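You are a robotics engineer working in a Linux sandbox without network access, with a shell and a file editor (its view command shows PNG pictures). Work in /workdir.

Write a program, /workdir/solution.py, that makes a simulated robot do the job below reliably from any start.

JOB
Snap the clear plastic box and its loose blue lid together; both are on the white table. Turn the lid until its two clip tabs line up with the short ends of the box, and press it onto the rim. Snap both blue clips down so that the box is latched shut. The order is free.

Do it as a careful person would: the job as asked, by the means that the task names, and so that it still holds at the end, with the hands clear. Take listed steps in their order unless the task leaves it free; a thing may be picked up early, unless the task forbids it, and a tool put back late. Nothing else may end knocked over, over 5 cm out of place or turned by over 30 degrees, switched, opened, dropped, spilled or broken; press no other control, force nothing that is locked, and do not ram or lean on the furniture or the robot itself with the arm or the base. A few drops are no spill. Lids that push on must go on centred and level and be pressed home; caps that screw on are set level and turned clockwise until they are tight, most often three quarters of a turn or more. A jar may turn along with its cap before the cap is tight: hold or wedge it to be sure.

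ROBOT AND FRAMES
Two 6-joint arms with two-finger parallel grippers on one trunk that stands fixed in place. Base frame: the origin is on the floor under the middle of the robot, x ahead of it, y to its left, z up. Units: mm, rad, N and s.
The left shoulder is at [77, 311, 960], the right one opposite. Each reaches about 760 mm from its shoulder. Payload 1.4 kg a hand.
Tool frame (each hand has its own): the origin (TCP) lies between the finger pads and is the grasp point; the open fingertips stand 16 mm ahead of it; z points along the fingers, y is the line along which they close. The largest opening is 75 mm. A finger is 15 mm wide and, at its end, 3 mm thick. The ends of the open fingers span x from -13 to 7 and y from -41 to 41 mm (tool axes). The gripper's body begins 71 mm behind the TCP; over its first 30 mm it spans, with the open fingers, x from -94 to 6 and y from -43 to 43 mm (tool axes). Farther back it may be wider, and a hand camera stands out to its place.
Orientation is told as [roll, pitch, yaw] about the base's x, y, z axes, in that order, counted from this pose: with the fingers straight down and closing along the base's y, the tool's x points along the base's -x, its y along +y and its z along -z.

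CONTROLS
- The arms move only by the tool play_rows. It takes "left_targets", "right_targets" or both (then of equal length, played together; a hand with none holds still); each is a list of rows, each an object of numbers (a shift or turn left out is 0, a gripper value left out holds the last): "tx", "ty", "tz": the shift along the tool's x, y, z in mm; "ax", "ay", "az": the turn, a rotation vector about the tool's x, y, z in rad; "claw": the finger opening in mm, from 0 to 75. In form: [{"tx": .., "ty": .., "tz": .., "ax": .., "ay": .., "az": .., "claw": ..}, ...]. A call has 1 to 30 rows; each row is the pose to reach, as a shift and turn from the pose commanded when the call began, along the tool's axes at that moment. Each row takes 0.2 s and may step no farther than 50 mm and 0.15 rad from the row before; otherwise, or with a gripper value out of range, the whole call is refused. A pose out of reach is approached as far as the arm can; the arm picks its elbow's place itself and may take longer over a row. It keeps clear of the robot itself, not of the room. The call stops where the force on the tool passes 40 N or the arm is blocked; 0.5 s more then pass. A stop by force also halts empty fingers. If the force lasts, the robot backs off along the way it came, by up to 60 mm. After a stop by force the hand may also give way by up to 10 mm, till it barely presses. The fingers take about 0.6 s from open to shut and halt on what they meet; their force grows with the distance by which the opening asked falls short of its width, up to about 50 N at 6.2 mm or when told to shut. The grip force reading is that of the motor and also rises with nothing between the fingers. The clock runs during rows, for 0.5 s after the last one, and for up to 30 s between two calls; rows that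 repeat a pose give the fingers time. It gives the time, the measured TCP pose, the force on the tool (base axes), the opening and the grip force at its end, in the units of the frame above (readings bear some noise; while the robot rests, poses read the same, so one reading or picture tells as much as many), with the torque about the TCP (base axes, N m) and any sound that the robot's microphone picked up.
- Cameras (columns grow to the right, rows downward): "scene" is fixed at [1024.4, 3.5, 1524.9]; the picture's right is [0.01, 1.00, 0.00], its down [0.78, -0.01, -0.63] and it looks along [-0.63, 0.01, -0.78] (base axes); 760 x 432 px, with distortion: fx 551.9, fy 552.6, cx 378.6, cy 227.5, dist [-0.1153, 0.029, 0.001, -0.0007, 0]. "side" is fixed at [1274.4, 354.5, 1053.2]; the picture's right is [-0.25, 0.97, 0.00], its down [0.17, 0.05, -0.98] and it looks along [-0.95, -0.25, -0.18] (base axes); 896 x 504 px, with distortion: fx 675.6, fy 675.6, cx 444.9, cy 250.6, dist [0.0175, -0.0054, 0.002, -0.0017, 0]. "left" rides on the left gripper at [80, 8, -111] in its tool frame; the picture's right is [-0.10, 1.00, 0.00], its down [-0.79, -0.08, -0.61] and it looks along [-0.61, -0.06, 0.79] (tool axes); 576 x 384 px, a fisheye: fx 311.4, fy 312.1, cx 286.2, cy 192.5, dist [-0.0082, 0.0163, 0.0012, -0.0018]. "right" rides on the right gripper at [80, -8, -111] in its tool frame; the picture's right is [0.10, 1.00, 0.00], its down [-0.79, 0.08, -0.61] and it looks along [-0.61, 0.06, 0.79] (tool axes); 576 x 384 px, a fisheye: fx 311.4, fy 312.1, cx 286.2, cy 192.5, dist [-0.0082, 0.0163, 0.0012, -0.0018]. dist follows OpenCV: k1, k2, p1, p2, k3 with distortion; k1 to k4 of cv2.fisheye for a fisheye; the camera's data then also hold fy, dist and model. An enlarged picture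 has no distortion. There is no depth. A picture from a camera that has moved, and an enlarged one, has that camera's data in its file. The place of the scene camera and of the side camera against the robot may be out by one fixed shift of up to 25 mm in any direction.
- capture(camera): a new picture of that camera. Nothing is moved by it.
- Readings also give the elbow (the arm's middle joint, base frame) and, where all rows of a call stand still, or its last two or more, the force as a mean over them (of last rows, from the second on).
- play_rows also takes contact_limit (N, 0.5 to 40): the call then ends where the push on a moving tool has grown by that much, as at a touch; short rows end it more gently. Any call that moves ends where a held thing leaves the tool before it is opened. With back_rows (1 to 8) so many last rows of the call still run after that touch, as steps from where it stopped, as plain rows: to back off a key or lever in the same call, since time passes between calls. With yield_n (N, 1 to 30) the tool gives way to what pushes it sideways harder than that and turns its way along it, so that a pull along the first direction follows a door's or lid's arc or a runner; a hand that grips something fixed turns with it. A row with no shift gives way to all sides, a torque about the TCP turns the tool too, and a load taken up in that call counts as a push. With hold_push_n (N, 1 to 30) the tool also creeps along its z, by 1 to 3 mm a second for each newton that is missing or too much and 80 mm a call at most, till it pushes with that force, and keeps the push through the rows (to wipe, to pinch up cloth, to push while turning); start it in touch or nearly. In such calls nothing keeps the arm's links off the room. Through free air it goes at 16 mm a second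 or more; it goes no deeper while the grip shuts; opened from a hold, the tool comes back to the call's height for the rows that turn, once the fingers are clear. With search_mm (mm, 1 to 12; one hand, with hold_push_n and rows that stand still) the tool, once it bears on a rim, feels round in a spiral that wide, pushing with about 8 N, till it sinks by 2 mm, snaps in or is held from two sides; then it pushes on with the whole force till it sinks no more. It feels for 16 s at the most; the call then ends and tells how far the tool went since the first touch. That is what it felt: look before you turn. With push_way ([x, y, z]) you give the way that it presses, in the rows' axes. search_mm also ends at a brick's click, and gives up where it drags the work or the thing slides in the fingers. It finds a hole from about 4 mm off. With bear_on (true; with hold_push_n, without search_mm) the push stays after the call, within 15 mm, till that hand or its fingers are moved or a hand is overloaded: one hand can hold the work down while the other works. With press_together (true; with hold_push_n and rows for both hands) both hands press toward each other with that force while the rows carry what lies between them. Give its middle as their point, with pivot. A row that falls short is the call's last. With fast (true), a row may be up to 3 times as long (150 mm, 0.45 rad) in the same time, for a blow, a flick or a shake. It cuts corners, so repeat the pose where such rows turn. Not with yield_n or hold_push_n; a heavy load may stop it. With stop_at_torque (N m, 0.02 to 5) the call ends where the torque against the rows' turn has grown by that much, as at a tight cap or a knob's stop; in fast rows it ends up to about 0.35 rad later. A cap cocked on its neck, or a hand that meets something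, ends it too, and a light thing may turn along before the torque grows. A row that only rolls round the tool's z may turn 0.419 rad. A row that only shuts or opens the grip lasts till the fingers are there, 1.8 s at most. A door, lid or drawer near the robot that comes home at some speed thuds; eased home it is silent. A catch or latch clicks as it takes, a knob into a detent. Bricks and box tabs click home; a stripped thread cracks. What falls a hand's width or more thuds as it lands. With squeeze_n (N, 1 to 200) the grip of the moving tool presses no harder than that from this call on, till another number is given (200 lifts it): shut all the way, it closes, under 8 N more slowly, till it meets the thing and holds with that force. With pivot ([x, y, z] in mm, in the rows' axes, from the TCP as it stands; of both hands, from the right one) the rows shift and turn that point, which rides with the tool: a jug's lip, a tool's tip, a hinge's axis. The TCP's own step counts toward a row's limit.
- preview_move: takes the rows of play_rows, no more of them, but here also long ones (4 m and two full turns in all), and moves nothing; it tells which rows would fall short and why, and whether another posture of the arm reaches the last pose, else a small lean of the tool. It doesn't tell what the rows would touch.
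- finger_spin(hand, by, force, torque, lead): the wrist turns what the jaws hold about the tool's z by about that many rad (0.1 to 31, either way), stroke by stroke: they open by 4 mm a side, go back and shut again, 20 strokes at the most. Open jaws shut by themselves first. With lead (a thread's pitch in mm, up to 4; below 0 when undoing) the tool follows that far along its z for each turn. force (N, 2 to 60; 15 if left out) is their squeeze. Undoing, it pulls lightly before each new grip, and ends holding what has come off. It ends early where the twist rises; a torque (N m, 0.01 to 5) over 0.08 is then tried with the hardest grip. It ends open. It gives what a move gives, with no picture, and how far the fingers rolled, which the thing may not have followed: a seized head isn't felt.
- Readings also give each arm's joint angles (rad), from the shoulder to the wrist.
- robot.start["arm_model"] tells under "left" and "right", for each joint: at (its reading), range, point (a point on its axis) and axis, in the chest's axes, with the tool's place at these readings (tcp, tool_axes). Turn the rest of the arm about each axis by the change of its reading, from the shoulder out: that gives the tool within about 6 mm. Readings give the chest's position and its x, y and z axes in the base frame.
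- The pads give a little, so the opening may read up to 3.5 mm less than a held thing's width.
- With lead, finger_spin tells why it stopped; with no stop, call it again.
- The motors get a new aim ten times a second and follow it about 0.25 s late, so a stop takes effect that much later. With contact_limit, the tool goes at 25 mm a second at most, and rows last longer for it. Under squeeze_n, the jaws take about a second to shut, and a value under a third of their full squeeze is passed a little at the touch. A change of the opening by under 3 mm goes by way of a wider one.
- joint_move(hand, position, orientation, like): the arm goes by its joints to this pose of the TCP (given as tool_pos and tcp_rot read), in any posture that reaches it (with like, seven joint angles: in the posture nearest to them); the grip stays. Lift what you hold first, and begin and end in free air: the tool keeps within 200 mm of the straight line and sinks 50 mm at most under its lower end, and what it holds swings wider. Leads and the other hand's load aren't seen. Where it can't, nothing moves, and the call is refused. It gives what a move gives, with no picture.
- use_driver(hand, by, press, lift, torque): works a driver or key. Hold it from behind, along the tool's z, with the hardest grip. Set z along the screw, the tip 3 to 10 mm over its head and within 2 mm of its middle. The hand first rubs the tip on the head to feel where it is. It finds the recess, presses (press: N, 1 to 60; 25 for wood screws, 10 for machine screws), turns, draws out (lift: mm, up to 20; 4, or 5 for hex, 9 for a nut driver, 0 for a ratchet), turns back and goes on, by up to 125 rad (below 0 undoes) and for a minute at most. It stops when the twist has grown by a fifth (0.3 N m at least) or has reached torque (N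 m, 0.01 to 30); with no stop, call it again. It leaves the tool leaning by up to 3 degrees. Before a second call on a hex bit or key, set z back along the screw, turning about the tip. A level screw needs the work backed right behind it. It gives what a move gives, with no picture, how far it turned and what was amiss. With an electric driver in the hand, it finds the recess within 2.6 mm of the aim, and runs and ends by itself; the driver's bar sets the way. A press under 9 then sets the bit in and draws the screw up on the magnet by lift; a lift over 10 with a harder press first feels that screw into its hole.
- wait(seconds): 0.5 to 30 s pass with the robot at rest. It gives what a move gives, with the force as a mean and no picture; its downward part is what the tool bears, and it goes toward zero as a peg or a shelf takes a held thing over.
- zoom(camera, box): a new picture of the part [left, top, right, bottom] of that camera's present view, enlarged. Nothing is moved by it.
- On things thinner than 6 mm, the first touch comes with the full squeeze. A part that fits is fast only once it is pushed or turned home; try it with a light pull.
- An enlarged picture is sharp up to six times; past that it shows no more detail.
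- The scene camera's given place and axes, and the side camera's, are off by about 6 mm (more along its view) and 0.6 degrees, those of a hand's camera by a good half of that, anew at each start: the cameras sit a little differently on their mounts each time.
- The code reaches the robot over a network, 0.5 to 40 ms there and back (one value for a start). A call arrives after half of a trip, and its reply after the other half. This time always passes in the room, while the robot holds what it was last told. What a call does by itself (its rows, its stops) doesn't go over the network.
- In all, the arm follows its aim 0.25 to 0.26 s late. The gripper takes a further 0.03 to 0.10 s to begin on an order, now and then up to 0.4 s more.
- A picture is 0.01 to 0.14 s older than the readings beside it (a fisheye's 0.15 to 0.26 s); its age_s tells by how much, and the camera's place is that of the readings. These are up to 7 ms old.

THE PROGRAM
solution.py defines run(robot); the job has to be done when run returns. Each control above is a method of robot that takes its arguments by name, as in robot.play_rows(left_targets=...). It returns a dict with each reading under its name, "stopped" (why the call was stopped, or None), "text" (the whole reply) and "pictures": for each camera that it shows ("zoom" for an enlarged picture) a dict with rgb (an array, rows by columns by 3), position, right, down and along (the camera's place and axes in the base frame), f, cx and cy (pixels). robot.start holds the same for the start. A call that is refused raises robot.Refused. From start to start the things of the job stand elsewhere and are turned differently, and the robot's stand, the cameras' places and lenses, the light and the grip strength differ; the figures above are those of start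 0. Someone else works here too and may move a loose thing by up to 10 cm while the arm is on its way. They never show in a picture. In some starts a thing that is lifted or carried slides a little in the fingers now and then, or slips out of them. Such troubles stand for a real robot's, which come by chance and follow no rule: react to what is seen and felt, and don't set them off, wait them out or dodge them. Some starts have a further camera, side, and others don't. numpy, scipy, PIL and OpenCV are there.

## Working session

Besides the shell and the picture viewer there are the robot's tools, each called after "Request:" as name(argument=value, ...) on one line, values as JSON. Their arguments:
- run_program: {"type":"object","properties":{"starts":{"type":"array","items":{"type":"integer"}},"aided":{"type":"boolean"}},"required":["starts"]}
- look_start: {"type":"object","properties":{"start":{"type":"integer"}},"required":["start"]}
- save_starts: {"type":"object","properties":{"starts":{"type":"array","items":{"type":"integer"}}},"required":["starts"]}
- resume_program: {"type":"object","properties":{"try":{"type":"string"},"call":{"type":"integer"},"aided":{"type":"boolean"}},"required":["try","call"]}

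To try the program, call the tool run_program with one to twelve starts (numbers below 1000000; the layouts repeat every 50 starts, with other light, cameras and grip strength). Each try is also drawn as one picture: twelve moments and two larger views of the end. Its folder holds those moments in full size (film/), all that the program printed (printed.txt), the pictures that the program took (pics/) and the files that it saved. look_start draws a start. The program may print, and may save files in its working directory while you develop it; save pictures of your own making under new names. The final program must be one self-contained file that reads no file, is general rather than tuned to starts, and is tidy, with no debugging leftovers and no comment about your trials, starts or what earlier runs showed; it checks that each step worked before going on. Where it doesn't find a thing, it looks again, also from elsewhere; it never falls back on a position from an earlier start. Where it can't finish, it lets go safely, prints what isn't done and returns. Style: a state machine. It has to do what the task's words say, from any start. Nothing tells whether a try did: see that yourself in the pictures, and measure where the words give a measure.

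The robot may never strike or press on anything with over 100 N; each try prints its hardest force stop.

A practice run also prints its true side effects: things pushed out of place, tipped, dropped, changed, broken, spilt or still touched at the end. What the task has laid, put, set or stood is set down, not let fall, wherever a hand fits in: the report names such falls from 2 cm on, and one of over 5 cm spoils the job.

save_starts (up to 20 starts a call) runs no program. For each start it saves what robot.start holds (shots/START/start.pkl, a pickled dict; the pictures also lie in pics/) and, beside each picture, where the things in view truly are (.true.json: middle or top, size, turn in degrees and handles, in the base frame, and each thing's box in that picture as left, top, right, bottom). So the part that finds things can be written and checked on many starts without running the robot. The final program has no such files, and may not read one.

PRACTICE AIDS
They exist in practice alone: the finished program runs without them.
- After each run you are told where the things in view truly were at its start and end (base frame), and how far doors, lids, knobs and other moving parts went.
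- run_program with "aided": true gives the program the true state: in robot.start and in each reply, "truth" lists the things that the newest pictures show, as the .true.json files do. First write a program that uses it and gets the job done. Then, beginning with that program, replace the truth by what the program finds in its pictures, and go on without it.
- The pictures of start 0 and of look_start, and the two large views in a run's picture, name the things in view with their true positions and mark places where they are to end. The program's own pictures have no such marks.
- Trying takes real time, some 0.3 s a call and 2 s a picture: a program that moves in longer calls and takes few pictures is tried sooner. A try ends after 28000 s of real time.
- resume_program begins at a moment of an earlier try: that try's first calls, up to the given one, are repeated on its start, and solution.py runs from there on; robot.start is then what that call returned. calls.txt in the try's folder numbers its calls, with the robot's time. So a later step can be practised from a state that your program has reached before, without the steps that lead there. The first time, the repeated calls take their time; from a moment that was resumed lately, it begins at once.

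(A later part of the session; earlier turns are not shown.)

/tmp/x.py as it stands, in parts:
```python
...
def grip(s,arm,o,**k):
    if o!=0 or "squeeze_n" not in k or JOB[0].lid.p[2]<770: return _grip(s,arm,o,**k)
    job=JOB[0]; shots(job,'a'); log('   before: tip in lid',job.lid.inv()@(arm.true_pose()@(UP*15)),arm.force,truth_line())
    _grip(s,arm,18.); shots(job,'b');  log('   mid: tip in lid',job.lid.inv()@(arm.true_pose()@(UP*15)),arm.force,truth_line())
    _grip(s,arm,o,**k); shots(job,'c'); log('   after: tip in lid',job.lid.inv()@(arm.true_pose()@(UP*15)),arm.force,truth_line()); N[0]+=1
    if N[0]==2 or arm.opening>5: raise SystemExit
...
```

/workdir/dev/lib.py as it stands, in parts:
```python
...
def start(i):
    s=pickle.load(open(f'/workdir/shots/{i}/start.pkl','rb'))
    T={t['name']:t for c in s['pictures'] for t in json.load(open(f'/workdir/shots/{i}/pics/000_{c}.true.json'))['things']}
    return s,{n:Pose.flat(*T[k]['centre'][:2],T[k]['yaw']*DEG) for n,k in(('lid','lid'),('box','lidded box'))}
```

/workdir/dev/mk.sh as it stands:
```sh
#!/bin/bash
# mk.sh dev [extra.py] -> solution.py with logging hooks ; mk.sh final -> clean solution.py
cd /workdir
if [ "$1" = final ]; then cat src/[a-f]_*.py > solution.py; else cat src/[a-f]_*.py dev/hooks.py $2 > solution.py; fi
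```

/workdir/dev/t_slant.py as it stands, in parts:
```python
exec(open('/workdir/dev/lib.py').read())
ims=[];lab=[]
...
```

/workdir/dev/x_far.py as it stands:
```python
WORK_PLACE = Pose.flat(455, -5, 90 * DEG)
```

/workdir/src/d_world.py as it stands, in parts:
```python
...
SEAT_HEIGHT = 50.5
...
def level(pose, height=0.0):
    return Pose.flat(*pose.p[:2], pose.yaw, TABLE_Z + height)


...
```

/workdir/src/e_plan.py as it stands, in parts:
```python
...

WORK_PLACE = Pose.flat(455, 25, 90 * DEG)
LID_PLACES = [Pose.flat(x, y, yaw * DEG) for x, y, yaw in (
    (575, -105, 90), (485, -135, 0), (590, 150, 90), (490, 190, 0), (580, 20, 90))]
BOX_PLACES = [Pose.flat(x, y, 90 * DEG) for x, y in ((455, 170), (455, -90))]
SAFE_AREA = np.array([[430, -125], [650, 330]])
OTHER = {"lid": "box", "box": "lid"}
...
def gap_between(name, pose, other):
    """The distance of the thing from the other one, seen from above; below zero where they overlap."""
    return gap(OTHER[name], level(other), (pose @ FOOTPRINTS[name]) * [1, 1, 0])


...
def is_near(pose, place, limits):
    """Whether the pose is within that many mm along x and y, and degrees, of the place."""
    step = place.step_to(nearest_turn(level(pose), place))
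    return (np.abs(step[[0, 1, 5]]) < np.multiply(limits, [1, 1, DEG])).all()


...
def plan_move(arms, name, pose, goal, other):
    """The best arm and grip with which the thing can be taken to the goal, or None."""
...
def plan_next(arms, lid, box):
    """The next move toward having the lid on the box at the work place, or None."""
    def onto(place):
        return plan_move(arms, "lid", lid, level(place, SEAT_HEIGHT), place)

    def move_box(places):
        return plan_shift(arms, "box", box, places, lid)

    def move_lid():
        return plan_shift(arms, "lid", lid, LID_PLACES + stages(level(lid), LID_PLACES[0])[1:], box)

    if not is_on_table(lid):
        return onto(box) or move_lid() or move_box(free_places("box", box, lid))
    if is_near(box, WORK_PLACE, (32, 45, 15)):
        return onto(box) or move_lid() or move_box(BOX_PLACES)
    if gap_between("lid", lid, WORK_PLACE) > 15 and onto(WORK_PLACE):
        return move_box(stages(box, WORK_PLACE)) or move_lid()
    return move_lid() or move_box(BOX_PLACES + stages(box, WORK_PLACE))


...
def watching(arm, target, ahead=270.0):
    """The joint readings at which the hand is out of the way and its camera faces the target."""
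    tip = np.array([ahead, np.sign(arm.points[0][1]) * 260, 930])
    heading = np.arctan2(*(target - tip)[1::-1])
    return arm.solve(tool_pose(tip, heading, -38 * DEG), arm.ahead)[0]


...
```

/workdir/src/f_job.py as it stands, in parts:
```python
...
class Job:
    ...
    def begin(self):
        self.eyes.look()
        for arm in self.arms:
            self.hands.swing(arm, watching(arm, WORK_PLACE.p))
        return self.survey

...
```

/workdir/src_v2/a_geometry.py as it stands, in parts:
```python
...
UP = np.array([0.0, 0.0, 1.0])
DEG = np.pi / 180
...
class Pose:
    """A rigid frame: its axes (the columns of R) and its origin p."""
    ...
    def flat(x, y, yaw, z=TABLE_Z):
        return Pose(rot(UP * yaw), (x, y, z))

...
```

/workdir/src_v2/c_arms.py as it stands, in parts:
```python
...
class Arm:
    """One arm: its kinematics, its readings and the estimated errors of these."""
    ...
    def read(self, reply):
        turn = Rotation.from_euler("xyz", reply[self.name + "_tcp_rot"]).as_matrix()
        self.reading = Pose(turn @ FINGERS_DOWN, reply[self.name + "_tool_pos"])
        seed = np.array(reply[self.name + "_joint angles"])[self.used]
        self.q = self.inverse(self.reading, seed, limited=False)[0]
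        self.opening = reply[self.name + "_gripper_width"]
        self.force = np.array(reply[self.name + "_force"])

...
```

```bash
cd /workdir && cat > /tmp/feas2.py <<'E'
exec(open('/workdir/dev/lib.py').read())
import sys
place=Pose.flat(450,150,90*DEG)
C=[(470,-100),(470,-50),(520,-100),(520,-50),(570,-50),(570,0),(575,-105),(490,-75),(500,-70),(540,-60),(560,-30),(575,20),(575,100)]
for lx,ly in C[int(sys.argv[1])::2]:
    rng=np.random.default_rng(5); row=[]
    for k in range(12):
        s,T=start(int(rng.integers(35))); arms=[Arm(n_,s) for n_ in('left','right')]
        for a in arms:
            a.errors[:6]=rng.normal(size=6)*np.array([.7,1,1,3,2,2])*DEG; a.q=watching(a,WORK_PLACE.p)
        lid=Pose.flat(lx,ly,90*DEG)
        m=plan_move(arms,'lid',lid,level(place,SEAT_HEIGHT),place)
        if not m: row.append('  -   '); continue
        z=m.grip.R[:,2]; row.append(f"{m.arm.name[0]}{np.degrees(np.arcsin(abs(z[0]))):02.0f}{(m.grip@(UP*15))[0]:+03.0f}"[:6].replace('-00','   ').replace('+00','   ')+('T' if m.tipping.tilt>.01 else ' '))
    print(lx,ly,'gap %.0f'%gap_between('lid',lid,place),' '.join(row),flush=True)
E
(python3 /tmp/feas2.py 0 > /tmp/f1.txt &  python3 /tmp/feas2.py 1 > /tmp/f2.txt; wait); cat /tmp/f1.txt /tmp/f2.txt
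```

```text
470 -100 gap 66 l26     r34     r34     l26     r34     l26     l26     l26     l26     l26     l26     l26    
520 -100 gap 70 r34     r34     r34     r34     r34     r34     r34     r34     r34     r34     r26     r34    
570 -50 gap 63 r34     r34     r34     r34     r34     r34     r34     r34     r34     r34     r26     r34    
575 -105 gap 102 r34     r34     r34     r34     r34     r34     r34     r34     r34     r34     r26     r34    
500 -70 gap 36 r34     r34     r34     r34     r34     r34     r34     r34     r34     r34     r26     r34    
560 -30 gap 44 r34     r34     r34     r34     r34     r34     r34     r34     r34     r34     r26     r34    
575 100 gap 30   -      -      -      -      -      -      -      -      -      -      -      -   
470 -50 gap 16 l10     l18     l18     l18     l18     l18     l18     l18     l18     l18     l18     l18    
520 -50 gap 24 r34     r34     r34     r34     r34     r34     r34     r34     r34     r34     r26     r34    
570 0 gap 35 r34     r34     r34+20  l34+20  r34     r34     r34     r34     l10     r34     r34     r34    
490 -75 gap 40 l26     r34     r34     l26     r34     l26     l26     l26     l26     l26     l26     l26    
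540 -60 gap 45 r34     r34     r34     r34     r34     r34     r34     r34     r34     r34     r26     r34    
575 20 gap 33 l10     r34+20    -    l10     r34     l10     r34+38  r34+20  l10     r34+38  r34     l10    
```

```bash
cd /workdir && rm -rf src_v3 && cp -r src src_v3 && python3 - <<'E'
import re
p='src/e_plan.py'; s=open(p).read()
s=s.replace('''WORK_PLACE = Pose.flat(455, 25, 90 * DEG)
LID_PLACES = [Pose.flat(x, y, yaw * DEG) for x, y, yaw in (
    (575, -105, 90), (485, -135, 0), (590, 150, 90), (490, 190, 0), (580, 20, 90))]
BOX_PLACES = [Pose.flat(x, y, 90 * DEG) for x, y in ((455, 170), (455, -90))]
''','''# Both hands reach both ends of a box that stands crosswise within these limits of the work area's middle.
WORK_AREA, WORK_LIMITS = Pose.flat(450, 85, 90 * DEG), (32, 100, 15)
WORK_PLACE = Pose.flat(450, 145, 90 * DEG)
LID_PLACES = [Pose.flat(x, y, yaw * DEG) for x, y, yaw in (
    (500, -70, 90), (575, -105, 90), (485, -135, 0), (580, 20, 90), (590, 150, 90), (490, 190, 0))]
BOX_PLACES = [Pose.flat(450, y, 90 * DEG) for y in (145, 60, 260)]
''')
s=s.replace("is_near(box, WORK_PLACE, (32, 45, 15))","is_near(box, WORK_AREA, WORK_LIMITS)")
s=s.replace('gap_between("lid", lid, WORK_PLACE) > 15 and','gap_between("lid", lid, WORK_PLACE) > 12 and')
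open(p,'w').write(s)
p='src/f_job.py'; s=open(p).read()
s=s.replace("watching(arm, WORK_PLACE.p)","watching(arm, WORK_AREA.p)")
open(p,'w').write(s)
E
sed -i 's/watching(a,WORK_PLACE.p)/watching(a,WORK_AREA.p)/' dev/mc.py
(python3 dev/mc.py 1 30 > /tmp/m1.txt & python3 dev/mc.py 2 30 > /tmp/m2.txt; wait); cut -c1-200 /tmp/m1.txt /tmp/m2.txt
```

```text
ok   2s box/l>(450,145,-90) [lid pushed (529,-38,-90)] lid/r>(450,145,-90)   
ok   2s [box pushed (531,117,-120)] box/l>(450,145,-90) lid/r>(450,145,-90)   
ok   2s [box pushed (615,133,156)] box/l>(450,145,-90) lid/r>(450,145,-90)   
ok   3s lid/r>(500,-70,-90) box/l>(450,145,-90) [box pushed (487,209,-95)] box/l>(450,145,-90) lid/r>(450,145,-90)   
ok   7s box/l>(450,145,-90) [box pushed (478,208,-82)] box/l>(450,145,-90) lid/r>(450,145,-90)   
ok   4s box/l>(450,145,-90) [lid pushed (575,-139,-83)] lid/r>(450,145,-90)   
ok   2s [lid pushed (549,-84,-132)] box/l>(450,145,-90) lid/r>(450,145,-90)   
ok   3s box/l>(450,145,90) [lid pushed (579,-75,-109)] lid/r>(450,145,-90)   
ok   2s box/l>(450,145,-90) [lid pushed (531,-125,-101)] lid/r>(450,145,-90)   
ok   3s lid/r>(500,-70,-90) [box pushed (483,196,-131)] box/l>(450,145,90) lid/r>(450,145,-90)   
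ok   6s box/l>(450,145,-90) [box pushed (488,193,-90)] box/l>(450,145,-90) lid/r>(450,145,-90)   
ok   3s box/l>(450,145,-90) [lid pushed (498,-97,-100)] lid/r>(450,145,-90)   
ok   4s box/l>(450,145,-90) [lid pushed (569,-142,-83)] lid/r>(450,145,-90)   
ok   3s [lid pushed (475,-108,-90)] box/l>(450,145,-90) lid/r>(450,145,-90)   
ok   4s [box pushed (633,314,98)] box/l>(450,145,-90) lid/r>(450,145,-90)   
ok   6s box/l>(450,145,-90) [box pushed (533,155,-106)] box/l>(450,145,-90) lid/r>(450,145,-90)   
ok   3s [box pushed (414,179,45)] lid/r>(500,-70,-90) box/l>(450,145,90) lid/r>(450,145,-90)   
ok   3s box/l>(450,145,-90) [lid pushed (508,-151,-90)] lid/r>(450,145,-90)   
ok   3s [lid pushed (460,24,-90)] lid/r>(500,-70,-90) box/l>(450,145,-90) lid/r>(450,145,-90)   
ok   2s lid/r>(500,-70,-90) [lid pushed (547,-93,-90)] box/l>(450,145,90) lid/r>(450,145,-90)   
ok   3s box/l>(450,145,-90) [box pushed (525,184,-90)] box/l>(450,145,-90) lid/r>(450,145,-90)   
ok   2s lid/r>(500,-70,-90) [box pushed (412,154,32)] box/l>(450,145,90) lid/r>(450,145,-90)   
ok   2s lid/r>(500,-70,-90) [box pushed (565,383,82)] box/l>(450,145,-90) lid/r>(450,145,-90)   
ok   2s [box pushed (574,100,71)] box/l>(450,145,-90) lid/r>(450,145,-90)   
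ok   2s box/l>(450,145,-90) [lid pushed (518,-99,-102)] lid/r>(450,145,-90)   
ok   3s box/l>(450,145,-90) [box pushed (529,185,-62)] box/l>(450,145,-90) lid/r>(450,145,-90)   
ok   3s box/l>(450,145,-90) [lid pushed (584,-91,-90)] lid/r>(450,145,-90)   
ok   2s [box pushed (541,166,-16)] box/l>(450,145,90) lid/l>(450,145,-90)   
ok   2s box/l>(450,145,-90) [lid pushed (576,-60,-90)] lid/r>(450,145,-90)   
ok   2s box/l>(450,145,-90) [box pushed (537,172,-80)] box/l>(450,145,-90) lid/r>(450,145,-90)   
0 of 30
ok   2s [box pushed (430,298,-162)] box/l>(450,145,90) lid/r>(450,145,-90)   
ok   3s lid/r>(500,-70,-90) box/l>(450,145,-90) [box pushed (534,137,-90)] box/l>(450,145,-90) lid/r>(450,145,-90)   
ok   2s box/l>(450,145,-90) [lid pushed (560,-66,-90)] lid/r>(450,145,-90)   
ok   4s box/l>(450,145,-90) [box pushed (506,191,-132)] box/l>(450,145,-90) lid/r>(450,145,-90)   
ok   2s box/l>(450,145,-90) [lid pushed (556,-86,-103)] lid/r>(450,145,-90)   
ok   3s [box pushed (518,157,44)] box/l>(450,145,-90) lid/r>(450,145,-90)   
ok   5s box/l>(450,145,-90) [lid pushed (589,-8,-90)] lid/l>(450,145,-90)   
ok   3s [lid pushed (537,26,-98)] lid/l>(500,-70,-90) box/l>(450,145,-90) lid/r>(450,145,-90)   
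ok   3s [box pushed (542,298,137)] lid/r>(500,-70,-90) box/l>(450,145,-90) lid/r>(450,145,-90)   
ok   6s box/l>(450,145,-90) [lid pushed (656,-40,-90)] lid/r tip14>(500,-70,-90) lid/r>(450,145,-90)   
ok   5s [lid pushed (651,25,-80)] lid/l tip14>(500,-70,-90) box/l>(450,145,-90) lid/r>(450,145,-90)   
ok   3s box/l>(450,145,-90) [lid pushed (546,-158,-89)] lid/r>(450,145,-90)   
ok   4s box/l>(450,145,-90) [lid pushed (546,-37,-90)] lid/r>(450,145,-90)   
ok   3s [box pushed (473,311,-131)] lid/r>(500,-70,-90) box/l>(450,145,90) lid/r>(450,145,-90)   
ok   3s lid/r>(500,-70,-90) box/l>(450,145,90) [lid pushed (565,-60,-90)] lid/r>(450,145,-90)   
ok   5s box/l>(450,145,90) [lid pushed (587,-65,-90)] lid/r>(450,145,-90)   
ok   3s [box pushed (578,110,145)] box/l>(450,145,-90) lid/r>(450,145,-90)   
ok   3s lid/r>(500,-70,-90) [box pushed (380,273,-11)] box/l>(450,145,-90) lid/r>(450,145,-90)   
ok   2s [box pushed (706,242,-8)] box/l>(450,145,-90) lid/r>(450,145,-90)   
ok   2s [box pushed (467,354,14)] box/l>(450,145,-90) lid/r>(450,145,-90)   
ok   3s box/l>(450,145,-90) [box pushed (521,117,-90)] box/l>(450,145,-90) lid/r>(450,145,-90)   
ok   3s lid/r>(500,-70,-90) box/l>(450,145,-90) [box pushed (436,240,-85)] box/l>(450,145,-90) lid/r>(450,145,-90)   
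ok   2s box/l>(450,145,-90) [box pushed (429,86,-90)] lid/r>(429,86,-90)   
ok   2s box/l>(450,145,-90) [lid pushed (574,-73,-90)] lid/r>(450,145,-90)   
ok   2s box/l>(450,145,-90) [lid pushed (560,-17,-106)] lid/r>(450,145,-90)   
ok   4s box/l>(450,145,-90) [box pushed (529,171,-99)] box/l>(450,145,-90) lid/r>(450,145,-90)   
ok   1s [box pushed (583,251,151)] lid/r>(500,-70,-90) box/l>(450,145,-90) lid/r>(450,145,-90)   
ok   2s box/l>(450,145,-90) [lid pushed (568,-73,-104)] lid/r>(450,145,-90)   
ok   6s box/l>(450,145,90) [lid pushed (620,-11,-90)] lid/r tip14>(500,-70,-90) lid/r>(450,145,-90)   
ok   3s box/l>(450,145,-90) [lid pushed (496,-136,-118)] lid/r>(450,145,-90)   
0 of 30
```

```bash
cd /workdir && dev/mk.sh dev
```

```text
(no output)
```

Request:
run_program(starts=[17,18,19,20,21,22,23,24,25,26,27,28], aided=true)

```text
start 17: the program ran to its end; ended at 352 s after 218 calls; force stops 0; side effects: none; picture: runs/037_start17/film.png
truly, at the start (base frame, mm): lidded box middle [509.0, 237.0, 780.0], turned 137.0 degrees; right lid clip middle [520.0, -94.0, 775.0], turned to 98.6 degrees (shut 0.0, open 100.0); left lid clip middle [520.0, 93.0, 775.0], turned to 98.6 degrees (shut 0.0, open 100.0); lid middle [520.0, 0.0, 758.0], turned -90.0 degrees
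truly, at the end (base frame, mm): lidded box middle [457.0, 149.0, 780.0], turned 91.0 degrees; right lid clip middle [459.0, 64.0, 804.0], turned to -0.0 degrees (shut 0.0, open 100.0); left lid clip middle [457.0, 234.0, 804.0], turned to -0.0 degrees (shut 0.0, open 100.0); lid middle [458.0, 149.0, 809.0], turned -89.0 degrees
truly, parts that move: right lid clip turns from 0 (shut) to 100 (open) degrees: 98.6 at the start, -0 to 98.6 on the way, -0 at the end; left lid clip turns from 0 (shut) to 100 (open) degrees: 98.6 at the start, -0 to 98.6 on the way, -0 at the end
pick_lid was cut short: stopped in row 13 (right hand): the held thing left the tool; the commanded pose is now the measured one
Done: the lid is on the box and both clips are shut.
surv7 shif2 pick2 reco1 set_1 pres1 snap1

start 18: the program ran to its end; ended at 241 s after 153 calls; force stops 0; side effects: none; picture: runs/037_start18/film.png
truly, at the start (base frame, mm): lidded box middle [609.0, 75.0, 780.0], turned -70.0 degrees; right lid clip middle [470.0, -194.0, 775.0], turned to 98.6 degrees (shut 0.0, open 100.0); left lid clip middle [470.0, -7.0, 775.0], turned to 98.6 degrees (shut 0.0, open 100.0); lid middle [470.0, -100.0, 758.0], turned -90.0 degrees; beige cable usb-a plug middle [654.0, 488.0, 754.0], turned 132.0 degrees
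truly, at the end (base frame, mm): lidded box middle [454.0, 146.0, 780.0], turned -89.0 degrees; right lid clip middle [456.0, 61.0, 804.0], turned to -0.0 degrees (shut 0.0, open 100.0); left lid clip middle [453.0, 231.0, 804.0], turned to -0.0 degrees (shut 0.0, open 100.0); lid middle [455.0, 146.0, 809.0], turned -89.0 degrees
truly, parts that move: right lid clip turns from 0 (shut) to 100 (open) degrees: 98.6 at the start, -0 to 98.6 on the way, -0 at the end; left lid clip turns from 0 (shut) to 100 (open) degrees: 98.6 at the start, -0 to 98.6 on the way, -0 at the end
Done: the lid is on the box and both clips are shut.
surv5 shif1 pick1 set_1 pres1 snap1

start 19: the program ran to its end; ended at 236 s after 151 calls; force stops 0; side effects: none; picture: runs/037_start19/film.png
truly, at the start (base frame, mm): lidded box middle [622.0, 132.0, 780.0], turned 71.0 degrees; right lid clip middle [520.0, -194.0, 775.0], turned to 98.6 degrees (shut 0.0, open 100.0); left lid clip middle [520.0, -7.0, 775.0], turned to 98.6 degrees (shut 0.0, open 100.0); lid middle [520.0, -100.0, 758.0], turned -90.0 degrees
truly, at the end (base frame, mm): lidded box middle [456.0, 149.0, 780.0], turned 89.0 degrees; right lid clip middle [453.0, 64.0, 804.0], turned to -0.0 degrees (shut 0.0, open 100.0); left lid clip middle [457.0, 234.0, 804.0], turned to -0.0 degrees (shut 0.0, open 100.0); lid middle [455.0, 149.0, 809.0], turned -91.0 degrees
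truly, parts that move: right lid clip turns from 0 (shut) to 100 (open) degrees: 98.6 at the start, -0 to 98.6 on the way, -0 at the end; left lid clip turns from 0 (shut) to 100 (open) degrees: 98.6 at the start, -0 to 98.6 on the way, -0 at the end
Done: the lid is on the box and both clips are shut.
surv5 shif1 pick1 set_1 pres1 snap1

start 20: the program ran to its end; ended at 230 s after 149 calls; force stops 0; side effects: none; picture: runs/037_start20/film.png
truly, at the start (base frame, mm): lidded box middle [500.0, 146.0, 780.0], turned -27.0 degrees; right lid clip middle [520.0, -194.0, 775.0], turned to 98.6 degrees (shut 0.0, open 100.0); left lid clip middle [520.0, -7.0, 775.0], turned to 98.6 degrees (shut 0.0, open 100.0); lid middle [520.0, -100.0, 758.0], turned -90.0 degrees
truly, at the end (base frame, mm): lidded box middle [445.0, 149.0, 780.0], turned -89.0 degrees; right lid clip middle [447.0, 63.0, 804.0], turned to -0.0 degrees (shut 0.0, open 100.0); left lid clip middle [444.0, 234.0, 804.0], turned to -0.0 degrees (shut 0.0, open 100.0); lid middle [445.0, 149.0, 809.0], turned -89.0 degrees
truly, parts that move: right lid clip turns from 0 (shut) to 100 (open) degrees: 98.6 at the start, -0 to 98.6 on the way, -0 at the end; left lid clip turns from 0 (shut) to 100 (open) degrees: 98.6 at the start, -0 to 98.6 on the way, -0 at the end
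Done: the lid is on the box and both clips are shut.
surv5 shif1 pick1 set_1 pres1 snap1

start 21: the program ran to its end; ended at 235 s after 154 calls; force stops 0; side effects: none; picture: runs/037_start21/film.png
truly, at the start (base frame, mm): lidded box middle [623.0, 208.0, 780.0], turned -80.0 degrees; right lid clip middle [520.0, -144.0, 775.0], turned to 98.6 degrees (shut 0.0, open 100.0); left lid clip middle [520.0, 44.0, 775.0], turned to 98.6 degrees (shut 0.0, open 100.0); lid middle [520.0, -50.0, 758.0], turned -90.0 degrees
truly, at the end (base frame, mm): lidded box middle [456.0, 151.0, 780.0], turned -89.0 degrees; right lid clip middle [456.0, 65.0, 804.0], turned to -0.0 degrees (shut 0.0, open 100.0); left lid clip middle [454.0, 235.0, 804.0], turned to -0.0 degrees (shut 0.0, open 100.0); lid middle [455.0, 150.0, 809.0], turned -89.0 degrees
truly, parts that move: right lid clip turns from 0 (shut) to 100 (open) degrees: 98.6 at the start, -0 to 98.6 on the way, -0 at the end; left lid clip turns from 0 (shut) to 100 (open) degrees: 98.6 at the start, -0 to 98.6 on the way, -0 at the end
Done: the lid is on the box and both clips are shut.
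surv5 shif1 pick1 set_1 pres1 snap1

start 22: the program ran to its end; ended at 223 s after 148 calls; force stops 0; side effects: none; picture: runs/037_start22/film.png
truly, at the start (base frame, mm): lidded box middle [470.0, 127.0, 780.0], turned 141.0 degrees; right lid clip middle [520.0, -194.0, 775.0], turned to 98.6 degrees (shut 0.0, open 100.0); left lid clip middle [520.0, -7.0, 775.0], turned to 98.6 degrees (shut 0.0, open 100.0); lid middle [520.0, -100.0, 758.0], turned -90.0 degrees
truly, at the end (base frame, mm): lidded box middle [450.0, 148.0, 780.0], turned 90.0 degrees; right lid clip middle [450.0, 63.0, 804.0], turned to -0.0 degrees (shut 0.0, open 100.0); left lid clip middle [449.0, 233.0, 804.0], turned to -0.0 degrees (shut 0.0, open 100.0); lid middle [450.0, 148.0, 809.0], turned -90.0 degrees
truly, parts that move: right lid clip turns from 0 (shut) to 100 (open) degrees: 98.6 at the start, -0 to 98.6 on the way, -0 at the end; left lid clip turns from 0 (shut) to 100 (open) degrees: 98.6 at the start, -0 to 98.6 on the way, -0 at the end
Done: the lid is on the box and both clips are shut.
surv5 shif1 pick1 set_1 pres1 snap1

start 23: the program ran to its end; ended at 275 s after 173 calls; force stops 0; side effects: none; picture: runs/037_start23/film.png
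truly, at the start (base frame, mm): lidded box middle [651.0, 170.0, 780.0], turned 85.0 degrees; right lid clip middle [520.0, -144.0, 775.0], turned to 98.6 degrees (shut 0.0, open 100.0); left lid clip middle [520.0, 43.0, 775.0], turned to 98.6 degrees (shut 0.0, open 100.0); lid middle [520.0, -50.0, 758.0], turned -90.0 degrees
truly, at the end (base frame, mm): lidded box middle [453.0, 147.0, 780.0], turned 89.0 degrees; right lid clip middle [453.0, 61.0, 804.0], turned to -0.0 degrees (shut 0.0, open 100.0); left lid clip middle [454.0, 232.0, 804.0], turned to -0.0 degrees (shut 0.0, open 100.0); lid middle [453.0, 146.0, 809.0], turned -91.0 degrees
truly, parts that move: right lid clip turns from 0 (shut) to 100 (open) degrees: 98.6 at the start, -0 to 98.6 on the way, -0 at the end; left lid clip turns from 0 (shut) to 100 (open) degrees: 98.6 at the start, -0 to 98.6 on the way, -0 at the end
Done: the lid is on the box and both clips are shut.
surv6 shif2 pick1 set_1 pres1 snap1

start 24: the program ran to its end; ended at 289 s after 182 calls; force stops 0; side effects: none; picture: runs/037_start24/film.png
truly, at the start (base frame, mm): lidded box middle [490.0, 176.0, 780.0], turned 176.0 degrees; right lid clip middle [470.0, -94.0, 775.0], turned to 98.6 degrees (shut 0.0, open 100.0); left lid clip middle [470.0, 93.0, 775.0], turned to 98.6 degrees (shut 0.0, open 100.0); lid middle [470.0, 0.0, 758.0], turned -90.0 degrees
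truly, at the end (base frame, mm): lidded box middle [454.0, 152.0, 780.0], turned 90.0 degrees; right lid clip middle [455.0, 66.0, 804.0], turned to -0.0 degrees (shut 0.0, open 100.0); left lid clip middle [455.0, 237.0, 804.0], turned to -0.0 degrees (shut 0.0, open 100.0); lid middle [455.0, 152.0, 809.0], turned -90.0 degrees
truly, parts that move: right lid clip turns from 0 (shut) to 100 (open) degrees: 98.6 at the start, -0 to 98.6 on the way, -0 at the end; left lid clip turns from 0 (shut) to 100 (open) degrees: 98.6 at the start, -0 to 98.6 on the way, -0 at the end
Done: the lid is on the box and both clips are shut.
surv6 shif2 pick1 set_1 pres1 snap1

start 25: the program ran to its end; ended at 646 s after 315 calls; force stops 0; side effects: none; picture: runs/037_start25/film.png
truly, at the start (base frame, mm): lidded box middle [521.0, 277.0, 780.0], turned 14.0 degrees; right lid clip middle [520.0, -144.0, 775.0], turned to 98.6 degrees (shut 0.0, open 100.0); left lid clip middle [520.0, 43.0, 775.0], turned to 98.6 degrees (shut 0.0, open 100.0); lid middle [520.0, -50.0, 758.0], turned -90.0 degrees
truly, at the end (base frame, mm): lidded box middle [462.0, 141.0, 780.0], turned -92.0 degrees; right lid clip middle [459.0, 47.0, 824.0], turned to 91.1 degrees (shut 0.0, open 100.0); left lid clip middle [465.0, 233.0, 808.0], turned to 27.8 degrees (shut 0.0, open 100.0); lid middle [462.0, 141.0, 809.0], turned -92.0 degrees
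truly, parts that move: right lid clip turns from 0 (shut) to 100 (open) degrees: 98.6 at the start, 91.1 to 98.6 on the way, 91.1 at the end; left lid clip turns from 0 (shut) to 100 (open) degrees: 98.6 at the start, 27.8 to 98.6 on the way, 27.8 at the end
pick_lid was cut short: stopped in row 4 (right hand): the held thing left the tool; the commanded pose is now the measured one
Not done: the clips aren't both shut.
surv10 shif1 pick2 reco1 set_1 pres1 snap6 give1

start 26: the program ran to its end; ended at 236 s after 148 calls; force stops 0; side effects: none; picture: runs/037_start26/film.png
truly, at the start (base frame, mm): lidded box middle [440.0, 249.0, 780.0], turned -77.0 degrees; right lid clip middle [520.0, -144.0, 775.0], turned to 98.6 degrees (shut 0.0, open 100.0); left lid clip middle [520.0, 43.0, 775.0], turned to 98.6 degrees (shut 0.0, open 100.0); lid middle [520.0, -50.0, 758.0], turned -90.0 degrees
truly, at the end (base frame, mm): lidded box middle [456.0, 154.0, 780.0], turned -89.0 degrees; right lid clip middle [458.0, 69.0, 804.0], turned to -0.0 degrees (shut 0.0, open 100.0); left lid clip middle [453.0, 239.0, 804.0], turned to -0.0 degrees (shut 0.0, open 100.0); lid middle [456.0, 154.0, 809.0], turned -89.0 degrees
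truly, parts that move: right lid clip turns from 0 (shut) to 100 (open) degrees: 98.6 at the start, -0 to 98.6 on the way, -0 at the end; left lid clip turns from 0 (shut) to 100 (open) degrees: 98.6 at the start, -0 to 98.6 on the way, -0 at the end
Done: the lid is on the box and both clips are shut.
surv5 shif1 pick1 set_1 pres1 snap1

start 27: the program ran to its end; ended at 237 s after 155 calls; force stops 0; side effects: none; picture: runs/037_start27/film.png
truly, at the start (base frame, mm): lidded box middle [634.0, 214.0, 780.0], turned -21.0 degrees; right lid clip middle [570.0, -94.0, 775.0], turned to 98.6 degrees (shut 0.0, open 100.0); left lid clip middle [570.0, 94.0, 775.0], turned to 98.6 degrees (shut 0.0, open 100.0); lid middle [570.0, 0.0, 758.0], turned -90.0 degrees
truly, at the end (base frame, mm): lidded box middle [463.0, 148.0, 780.0], turned -89.0 degrees; right lid clip middle [464.0, 63.0, 804.0], turned to -0.0 degrees (shut 0.0, open 100.0); left lid clip middle [462.0, 233.0, 804.0], turned to -0.0 degrees (shut 0.0, open 100.0); lid middle [463.0, 148.0, 809.0], turned -89.0 degrees
truly, parts that move: right lid clip turns from 0 (shut) to 100 (open) degrees: 98.6 at the start, -0 to 98.6 on the way, -0 at the end; left lid clip turns from 0 (shut) to 100 (open) degrees: 98.6 at the start, -0 to 98.6 on the way, -0 at the end
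Done: the lid is on the box and both clips are shut.
surv5 shif1 pick1 set_1 pres1 snap1

start 28: the program ran to its end; ended at 246 s after 159 calls; force stops 0; side effects: none; picture: runs/037_start28/film.png
truly, at the start (base frame, mm): lidded box middle [502.0, 325.0, 780.0], turned 135.0 degrees; right lid clip middle [570.0, -94.0, 775.0], turned to 98.6 degrees (shut 0.0, open 100.0); left lid clip middle [570.0, 94.0, 775.0], turned to 98.6 degrees (shut 0.0, open 100.0); lid middle [570.0, 0.0, 758.0], turned -90.0 degrees
truly, at the end (base frame, mm): lidded box middle [450.0, 144.0, 780.0], turned 89.0 degrees; right lid clip middle [450.0, 59.0, 804.0], turned to -0.0 degrees (shut 0.0, open 100.0); left lid clip middle [451.0, 230.0, 804.0], turned to -0.0 degrees (shut 0.0, open 100.0); lid middle [450.0, 144.0, 809.0], turned -90.0 degrees
truly, parts that move: right lid clip turns from 0 (shut) to 100 (open) degrees: 98.6 at the start, -0 to 98.6 on the way, -0 at the end; left lid clip turns from 0 (shut) to 100 (open) degrees: 98.6 at the start, -0 to 98.6 on the way, -0 at the end
Done: the lid is on the box and both clips are shut.
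surv5 shif1 pick1 set_1 pres1 snap1
```

```bash
cd /workdir && sed -n '/SET_LID/,$p' runs/037_start25/log.txt | cut -c1-260 | head -90
```

```text
SET_LID [159.0, 97]
  look [160.8, 103] ['box', 'lid'] 5.0s l:sc 0.65/0.67 l+:sc 0.65/0.67 l:si 0.54/0.64 l+:si 0.56/0.67 l:ri 0.72/0.78 l+:ri 0.71/0.78 [3] l:le 0.51/0.91 [1] b:sc 0.56/0.90 [176!] [2] b:si 0.72/1.00 [2] b:ri 0.70/0.94 [3] b:le 0.02/1.00
     est lid [434.  145.2 838. ] y-89.7 t19.4 | box [446.2 147.8 750.1] y88.0 t0.1
     TRUE l 28.0 | lid [436.0, 139.0] y-90.0 t19 [822.0, 871.0] | lidded [451.0, 143.0] y-92.0 t0 [750.0, 811.0] | r 91.4
  look [184.9, 121] ['box', 'lid'] 10.2s l:sc 0.63/0.69 l+:sc 0.63/0.68 l:si 0.64/0.66 l+:si 0.65/0.68 l:ri 0.80/0.88 [0] l:le 0.52/0.92 [0] b:sc 0.28/0.78 b+:sc 0.28/0.81 [0] b:si 0.31/0.67 b+:si 0.40/0.85 [15] b:ri 0.38/0.83 b+:ri 0.40/0.87 [16] b:le 0.04/0.
     est lid [457.2 148.  799.3] y-91.6 t0.1 | box [457.6 148.6 750.2] y-91.6 t0.1
     TRUE l 27.9 | lid [462.0, 141.0] y-92.0 t0 [800.0, 818.0] | lidded [461.0, 141.0] y-92.0 t0 [750.0, 811.0] | r 91.2
   TEXT [197.5, 123] ['heard: snap']
  grip left 26.0 -> 25.6 tip [416.5 147.1 816.3] F [ 1.1 -0.4  0.3]
SURVEY [205.4, 126]
  look [206.4, 135] ['box', 'lid'] 16.0s l:sc 0.69/0.69 l+:sc 0.70/0.70 l:si 0.68/0.69 l+:si 0.69/0.69 l:ri 0.81/0.74 l+:ri 0.81/0.74 l:le 0.77/0.71 l+:le 0.77/0.71 l*:sc 0.38/0.36 l*:si 0.38/0.37 l*:ri 0.42/0.45 l*:le 0.30/0.28 l:sc 0.85/0.78 l+:sc 0.85/0.78 
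     est lid [456.6 146.1 799.8] y88.5 t0.2 | box [456.6 146.1 750. ] y88.5 t0.0
     TRUE l 27.8 | lid [462.0, 141.0] y-92.0 t0 [800.0, 817.0] | lidded [462.0, 141.0] y-92.0 t0 [750.0, 811.0] | r 91.1
  clips [False, False]
PRESS_LID [206.4, 135]
  look [234.0, 143] ['box', 'lid'] 5.4s l:sc 0.54/0.74 l+:sc 0.54/0.75 l:si 0.68/0.69 l+:si 0.68/0.69 l:ri 0.82/0.75 l+:ri 0.82/0.75 [1] l:le 0.72/0.72 l+:le 0.72/0.72
     est lid [456.7 146.1 799.9] y88.5 t0.1 | box [456.7 146.1 750. ] y88.5 t0.0
     TRUE l 27.8 | lid [462.0, 141.0] y-92.0 t0 [800.0, 817.0] | lidded [462.0, 141.0] y-92.0 t0 [750.0, 811.0] | r 91.1
SURVEY [257.0, 152]
  look [258.1, 161] ['box', 'lid'] 15.8s l:sc 0.69/0.70 l+:sc 0.69/0.70 l:si 0.68/0.69 l+:si 0.68/0.69 l:ri 0.81/0.74 l+:ri 0.81/0.74 l:le 0.77/0.70 l+:le 0.77/0.71 l*:sc 0.40/0.37 l*:si 0.38/0.37 l*:ri 0.42/0.46 l*:le 0.33/0.31 l:sc 0.85/0.78 l+:sc 0.85/0.78 
     est lid [456.5 146.  799.7] y88.5 t0.1 | box [456.5 146.  750. ] y88.5 t0.0
     TRUE l 27.8 | lid [462.0, 141.0] y-92.0 t0 [800.0, 817.0] | lidded [462.0, 141.0] y-92.0 t0 [750.0, 811.0] | r 91.1
  clips [True, False]
SNAP_CLIPS [258.1, 161]
  look [291.7, 175] ['box'] 21.2s l:sc 0.63/0.71 l+:sc 0.64/0.71 l:si 0.68/0.69 l+:si 0.69/0.70 l:ri 0.68/0.67 l+:ri 0.68/0.67 l:le 0.73/0.68 l+:le 0.73/0.68 l*:sc 0.30/0.30 l*:si 0.38/0.37 l*:ri 0.28/0.27 l*:le 0.26/0.24 l:sc 0.68/0.73 l+:sc 0.70/0.75 l:si 0.
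     est lid [456.5 146.  799.9] y88.5 t0.2 | box [457.1 146.2 749.4] y88.2 t0.1
     TRUE l 27.8 | lid [462.0, 141.0] y-92.0 t0 [800.0, 817.0] | lidded [462.0, 141.0] y-92.0 t0 [750.0, 811.0] | r 91.1
SURVEY [332.2, 182]
  look [333.2, 191] ['box', 'lid'] 15.5s l:sc 0.69/0.70 l+:sc 0.70/0.71 l:si 0.68/0.68 l+:si 0.68/0.68 l:ri 0.81/0.75 l+:ri 0.81/0.74 l:le 0.77/0.70 l+:le 0.77/0.70 l*:sc 0.40/0.37 l*:si 0.38/0.37 l*:ri 0.43/0.49 l*:le 0.34/0.31 l:sc 0.85/0.78 l+:sc 0.85/0.78 
     est lid [456.5 146.2 800.1] y88.4 t0.3 | box [456.5 146.2 750. ] y88.4 t0.0
     TRUE l 27.8 | lid [462.0, 141.0] y-92.0 t0 [800.0, 817.0] | lidded [462.0, 141.0] y-92.0 t0 [750.0, 811.0] | r 91.1
  clips [True, False]
SNAP_CLIPS [333.2, 191]
  look [366.5, 205] ['box'] 20.0s l:sc 0.63/0.71 l+:sc 0.64/0.71 l:si 0.68/0.69 l+:si 0.69/0.69 l:ri 0.69/0.68 l+:ri 0.69/0.68 l:le 0.72/0.68 l+:le 0.73/0.68 l*:sc 0.30/0.30 l*:si 0.38/0.37 l*:ri 0.27/0.26 l*:le 0.27/0.25 l:sc 0.68/0.74 l+:sc 0.70/0.75 l:si 0.
     est lid [456.5 146.2 800.2] y88.4 t0.3 | box [457.7 144.9 749.9] y88.3 t0.0
     TRUE l 27.8 | lid [462.0, 141.0] y-92.0 t0 [800.0, 817.0] | lidded [462.0, 141.0] y-92.0 t0 [750.0, 811.0] | r 91.1
SURVEY [405.7, 212]
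  look [406.7, 221] ['box', 'lid'] 16.6s l:sc 0.69/0.70 l+:sc 0.69/0.70 l:si 0.68/0.68 l+:si 0.68/0.69 l:ri 0.79/0.73 l+:ri 0.80/0.74 l:le 0.77/0.70 l+:le 0.77/0.71 l*:sc 0.39/0.36 l*:si 0.38/0.38 l*:ri 0.43/0.50 l*:le 0.36/0.33 l:sc 0.85/0.78 l+:sc 0.85/0.78 
     est lid [457.2 144.9 799.7] y88.9 t0.3 | box [457.2 144.9 750. ] y88.9 t0.0
     TRUE l 27.8 | lid [462.0, 141.0] y-92.0 t0 [800.0, 817.0] | lidded [462.0, 141.0] y-92.0 t0 [750.0, 811.0] | r 91.1
  clips [False, False]
SNAP_CLIPS [406.7, 221]
  look [441.3, 235] ['box'] 20.6s l:sc 0.64/0.71 l+:sc 0.64/0.71 l:si 0.67/0.68 l+:si 0.68/0.68 l:ri 0.70/0.68 l+:ri 0.69/0.65 l:le 0.73/0.68 l+:le 0.73/0.68 l*:sc 0.31/0.35 l*:si 0.38/0.38 l*:ri 0.27/0.27 l*:le 0.26/0.24 l:sc 0.70/0.75 l+:sc 0.70/0.75 [1] l:s
     est lid [457.3 144.8 799.6] y88.9 t0.4 | box [457.7 144.9 750. ] y88.3 t0.0
     TRUE l 27.8 | lid [462.0, 141.0] y-92.0 t0 [800.0, 817.0] | lidded [462.0, 141.0] y-92.0 t0 [750.0, 811.0] | r 91.1
SURVEY [481.0, 242]
  look [482.1, 251] ['box', 'lid'] 15.3s l:sc 0.70/0.71 l+:sc 0.70/0.70 l:si 0.69/0.69 l+:si 0.69/0.70 l:ri 0.81/0.75 l+:ri 0.81/0.75 l:le 0.76/0.70 l+:le 0.76/0.71 l*:sc 0.39/0.36 l*:si 0.38/0.37 l*:ri 0.43/0.50 l*:le 0.35/0.33 l:sc 0.84/0.78 l+:sc 0.85/0.78 
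     est lid [457.2 144.9 799.8] y-91.2 t0.2 | box [457.2 144.9 750. ] y-91.2 t0.0
     TRUE l 27.8 | lid [462.0, 141.0] y-92.0 t0 [800.0, 817.0] | lidded [462.0, 141.0] y-92.0 t0 [750.0, 811.0] | r 91.1
  clips [False, False]
SNAP_CLIPS [482.1, 251]
  look [515.2, 265] ['box'] 18.3s l:sc 0.63/0.71 l+:sc 0.63/0.72 l:si 0.69/0.70 l+:si 0.69/0.70 l:ri 0.70/0.69 l+:ri 0.65/0.64 l:le 0.73/0.68 l+:le 0.73/0.68 l*:sc 0.31/0.32 l*:si 0.39/0.38 l*:ri 0.26/0.26 l*:le 0.26/0.24 l:sc 0.69/0.74 l+:sc 0.69/0.75 l:si 0.
     est lid [457.3 144.8 799.7] y-91.1 t0.2 | box [457.6 144.9 750. ] y-91.7 t0.0
     TRUE l 27.8 | lid [462.0, 141.0] y-92.0 t0 [800.0, 817.0] | lidded [462.0, 141.0] y-92.0 t0 [750.0, 811.0] | r 91.1
SURVEY [552.6, 272]
  look [553.6, 281] ['box', 'lid'] 16.1s l:sc 0.70/0.71 l+:sc 0.70/0.70 l:si 0.68/0.68 l+:si 0.69/0.69 l:ri 0.80/0.74 l+:ri 0.80/0.74 l:le 0.77/0.70 l+:le 0.77/0.70 l*:sc 0.39/0.36 l*:si 0.38/0.37 l*:ri 0.42/0.48 l*:le 0.36/0.33 l:sc 0.85/0.78 l+:sc 0.85/0.78 
     est lid [457.1 145.6 800.7] y88.3 t0.1 | box [457.1 145.6 750. ] y88.3 t0.0
     TRUE l 27.8 | lid [462.0, 141.0] y-92.0 t0 [800.0, 817.0] | lidded [462.0, 141.0] y-92.0 t0 [750.0, 811.0] | r 91.1
  clips [True, False]
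SNAP_CLIPS [553.6, 281]
  look [587.6, 295] ['box'] 18.8s l:sc 0.63/0.71 l+:sc 0.63/0.72 l:si 0.68/0.68 l+:si 0.68/0.69 l:ri 0.69/0.69 l+:ri 0.69/0.69 l:le 0.73/0.67 l+:le 0.74/0.68 l*:sc 0.31/0.32 l*:si 0.38/0.38 l*:ri 0.28/0.27 l*:le 0.25/0.23 l:sc 0.69/0.74 l+:sc 0.69/0.75 l:si 0.
     est lid [457.  145.6 800.5] y88.3 t0.2 | box [457.9 144.7 750. ] y88.3 t0.0
     TRUE l 27.8 | lid [462.0, 141.0] y-92.0 t0 [800.0, 817.0] | lidded [462.0, 141.0] y-92.0 t0 [750.0, 811.0] | r 91.1
SURVEY [625.5, 302]
  look [626.5, 311] ['box', 'lid'] 16.5s l:sc 0.70/0.70 l+:sc 0.70/0.71 l:si 0.68/0.69 l+:si 0.68/0.69 l:ri 0.80/0.74 l+:ri 0.82/0.75 l:le 0.77/0.71 l+:le 0.78/0.71 l*:sc 0.40/0.37 l*:si 0.38/0.37 l*:ri 0.43/0.49 l*:le 0.28/0.27 l:sc 0.85/0.78 l+:sc 0.85/0.78 
     est lid [457.2 145.5 800.4] y88.3 t0.2 | box [457.2 145.5 750. ] y88.3 t0.0
     TRUE l 27.8 | lid [462.0, 141.0] y-92.0 t0 [800.0, 817.0] | lidded [462.0, 141.0] y-92.0 t0 [750.0, 811.0] | r 91.1
  clips [True, False]
GIVE_UP [626.5, 311]
errors left [-0.1  0.3 -0.  -1.7  1.3 -0.5] [-2.2  3.8 -1.2  3.1 -1.6 -2.3] [ 0.1 -0.   0.1]
errors right [ 0.1  0.4  0.7 -3.2  1.  -0.3] [-4.4  1.  -1.3 -0.5  1.   0.4] [ 0.6 -0.3  0. ]
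```

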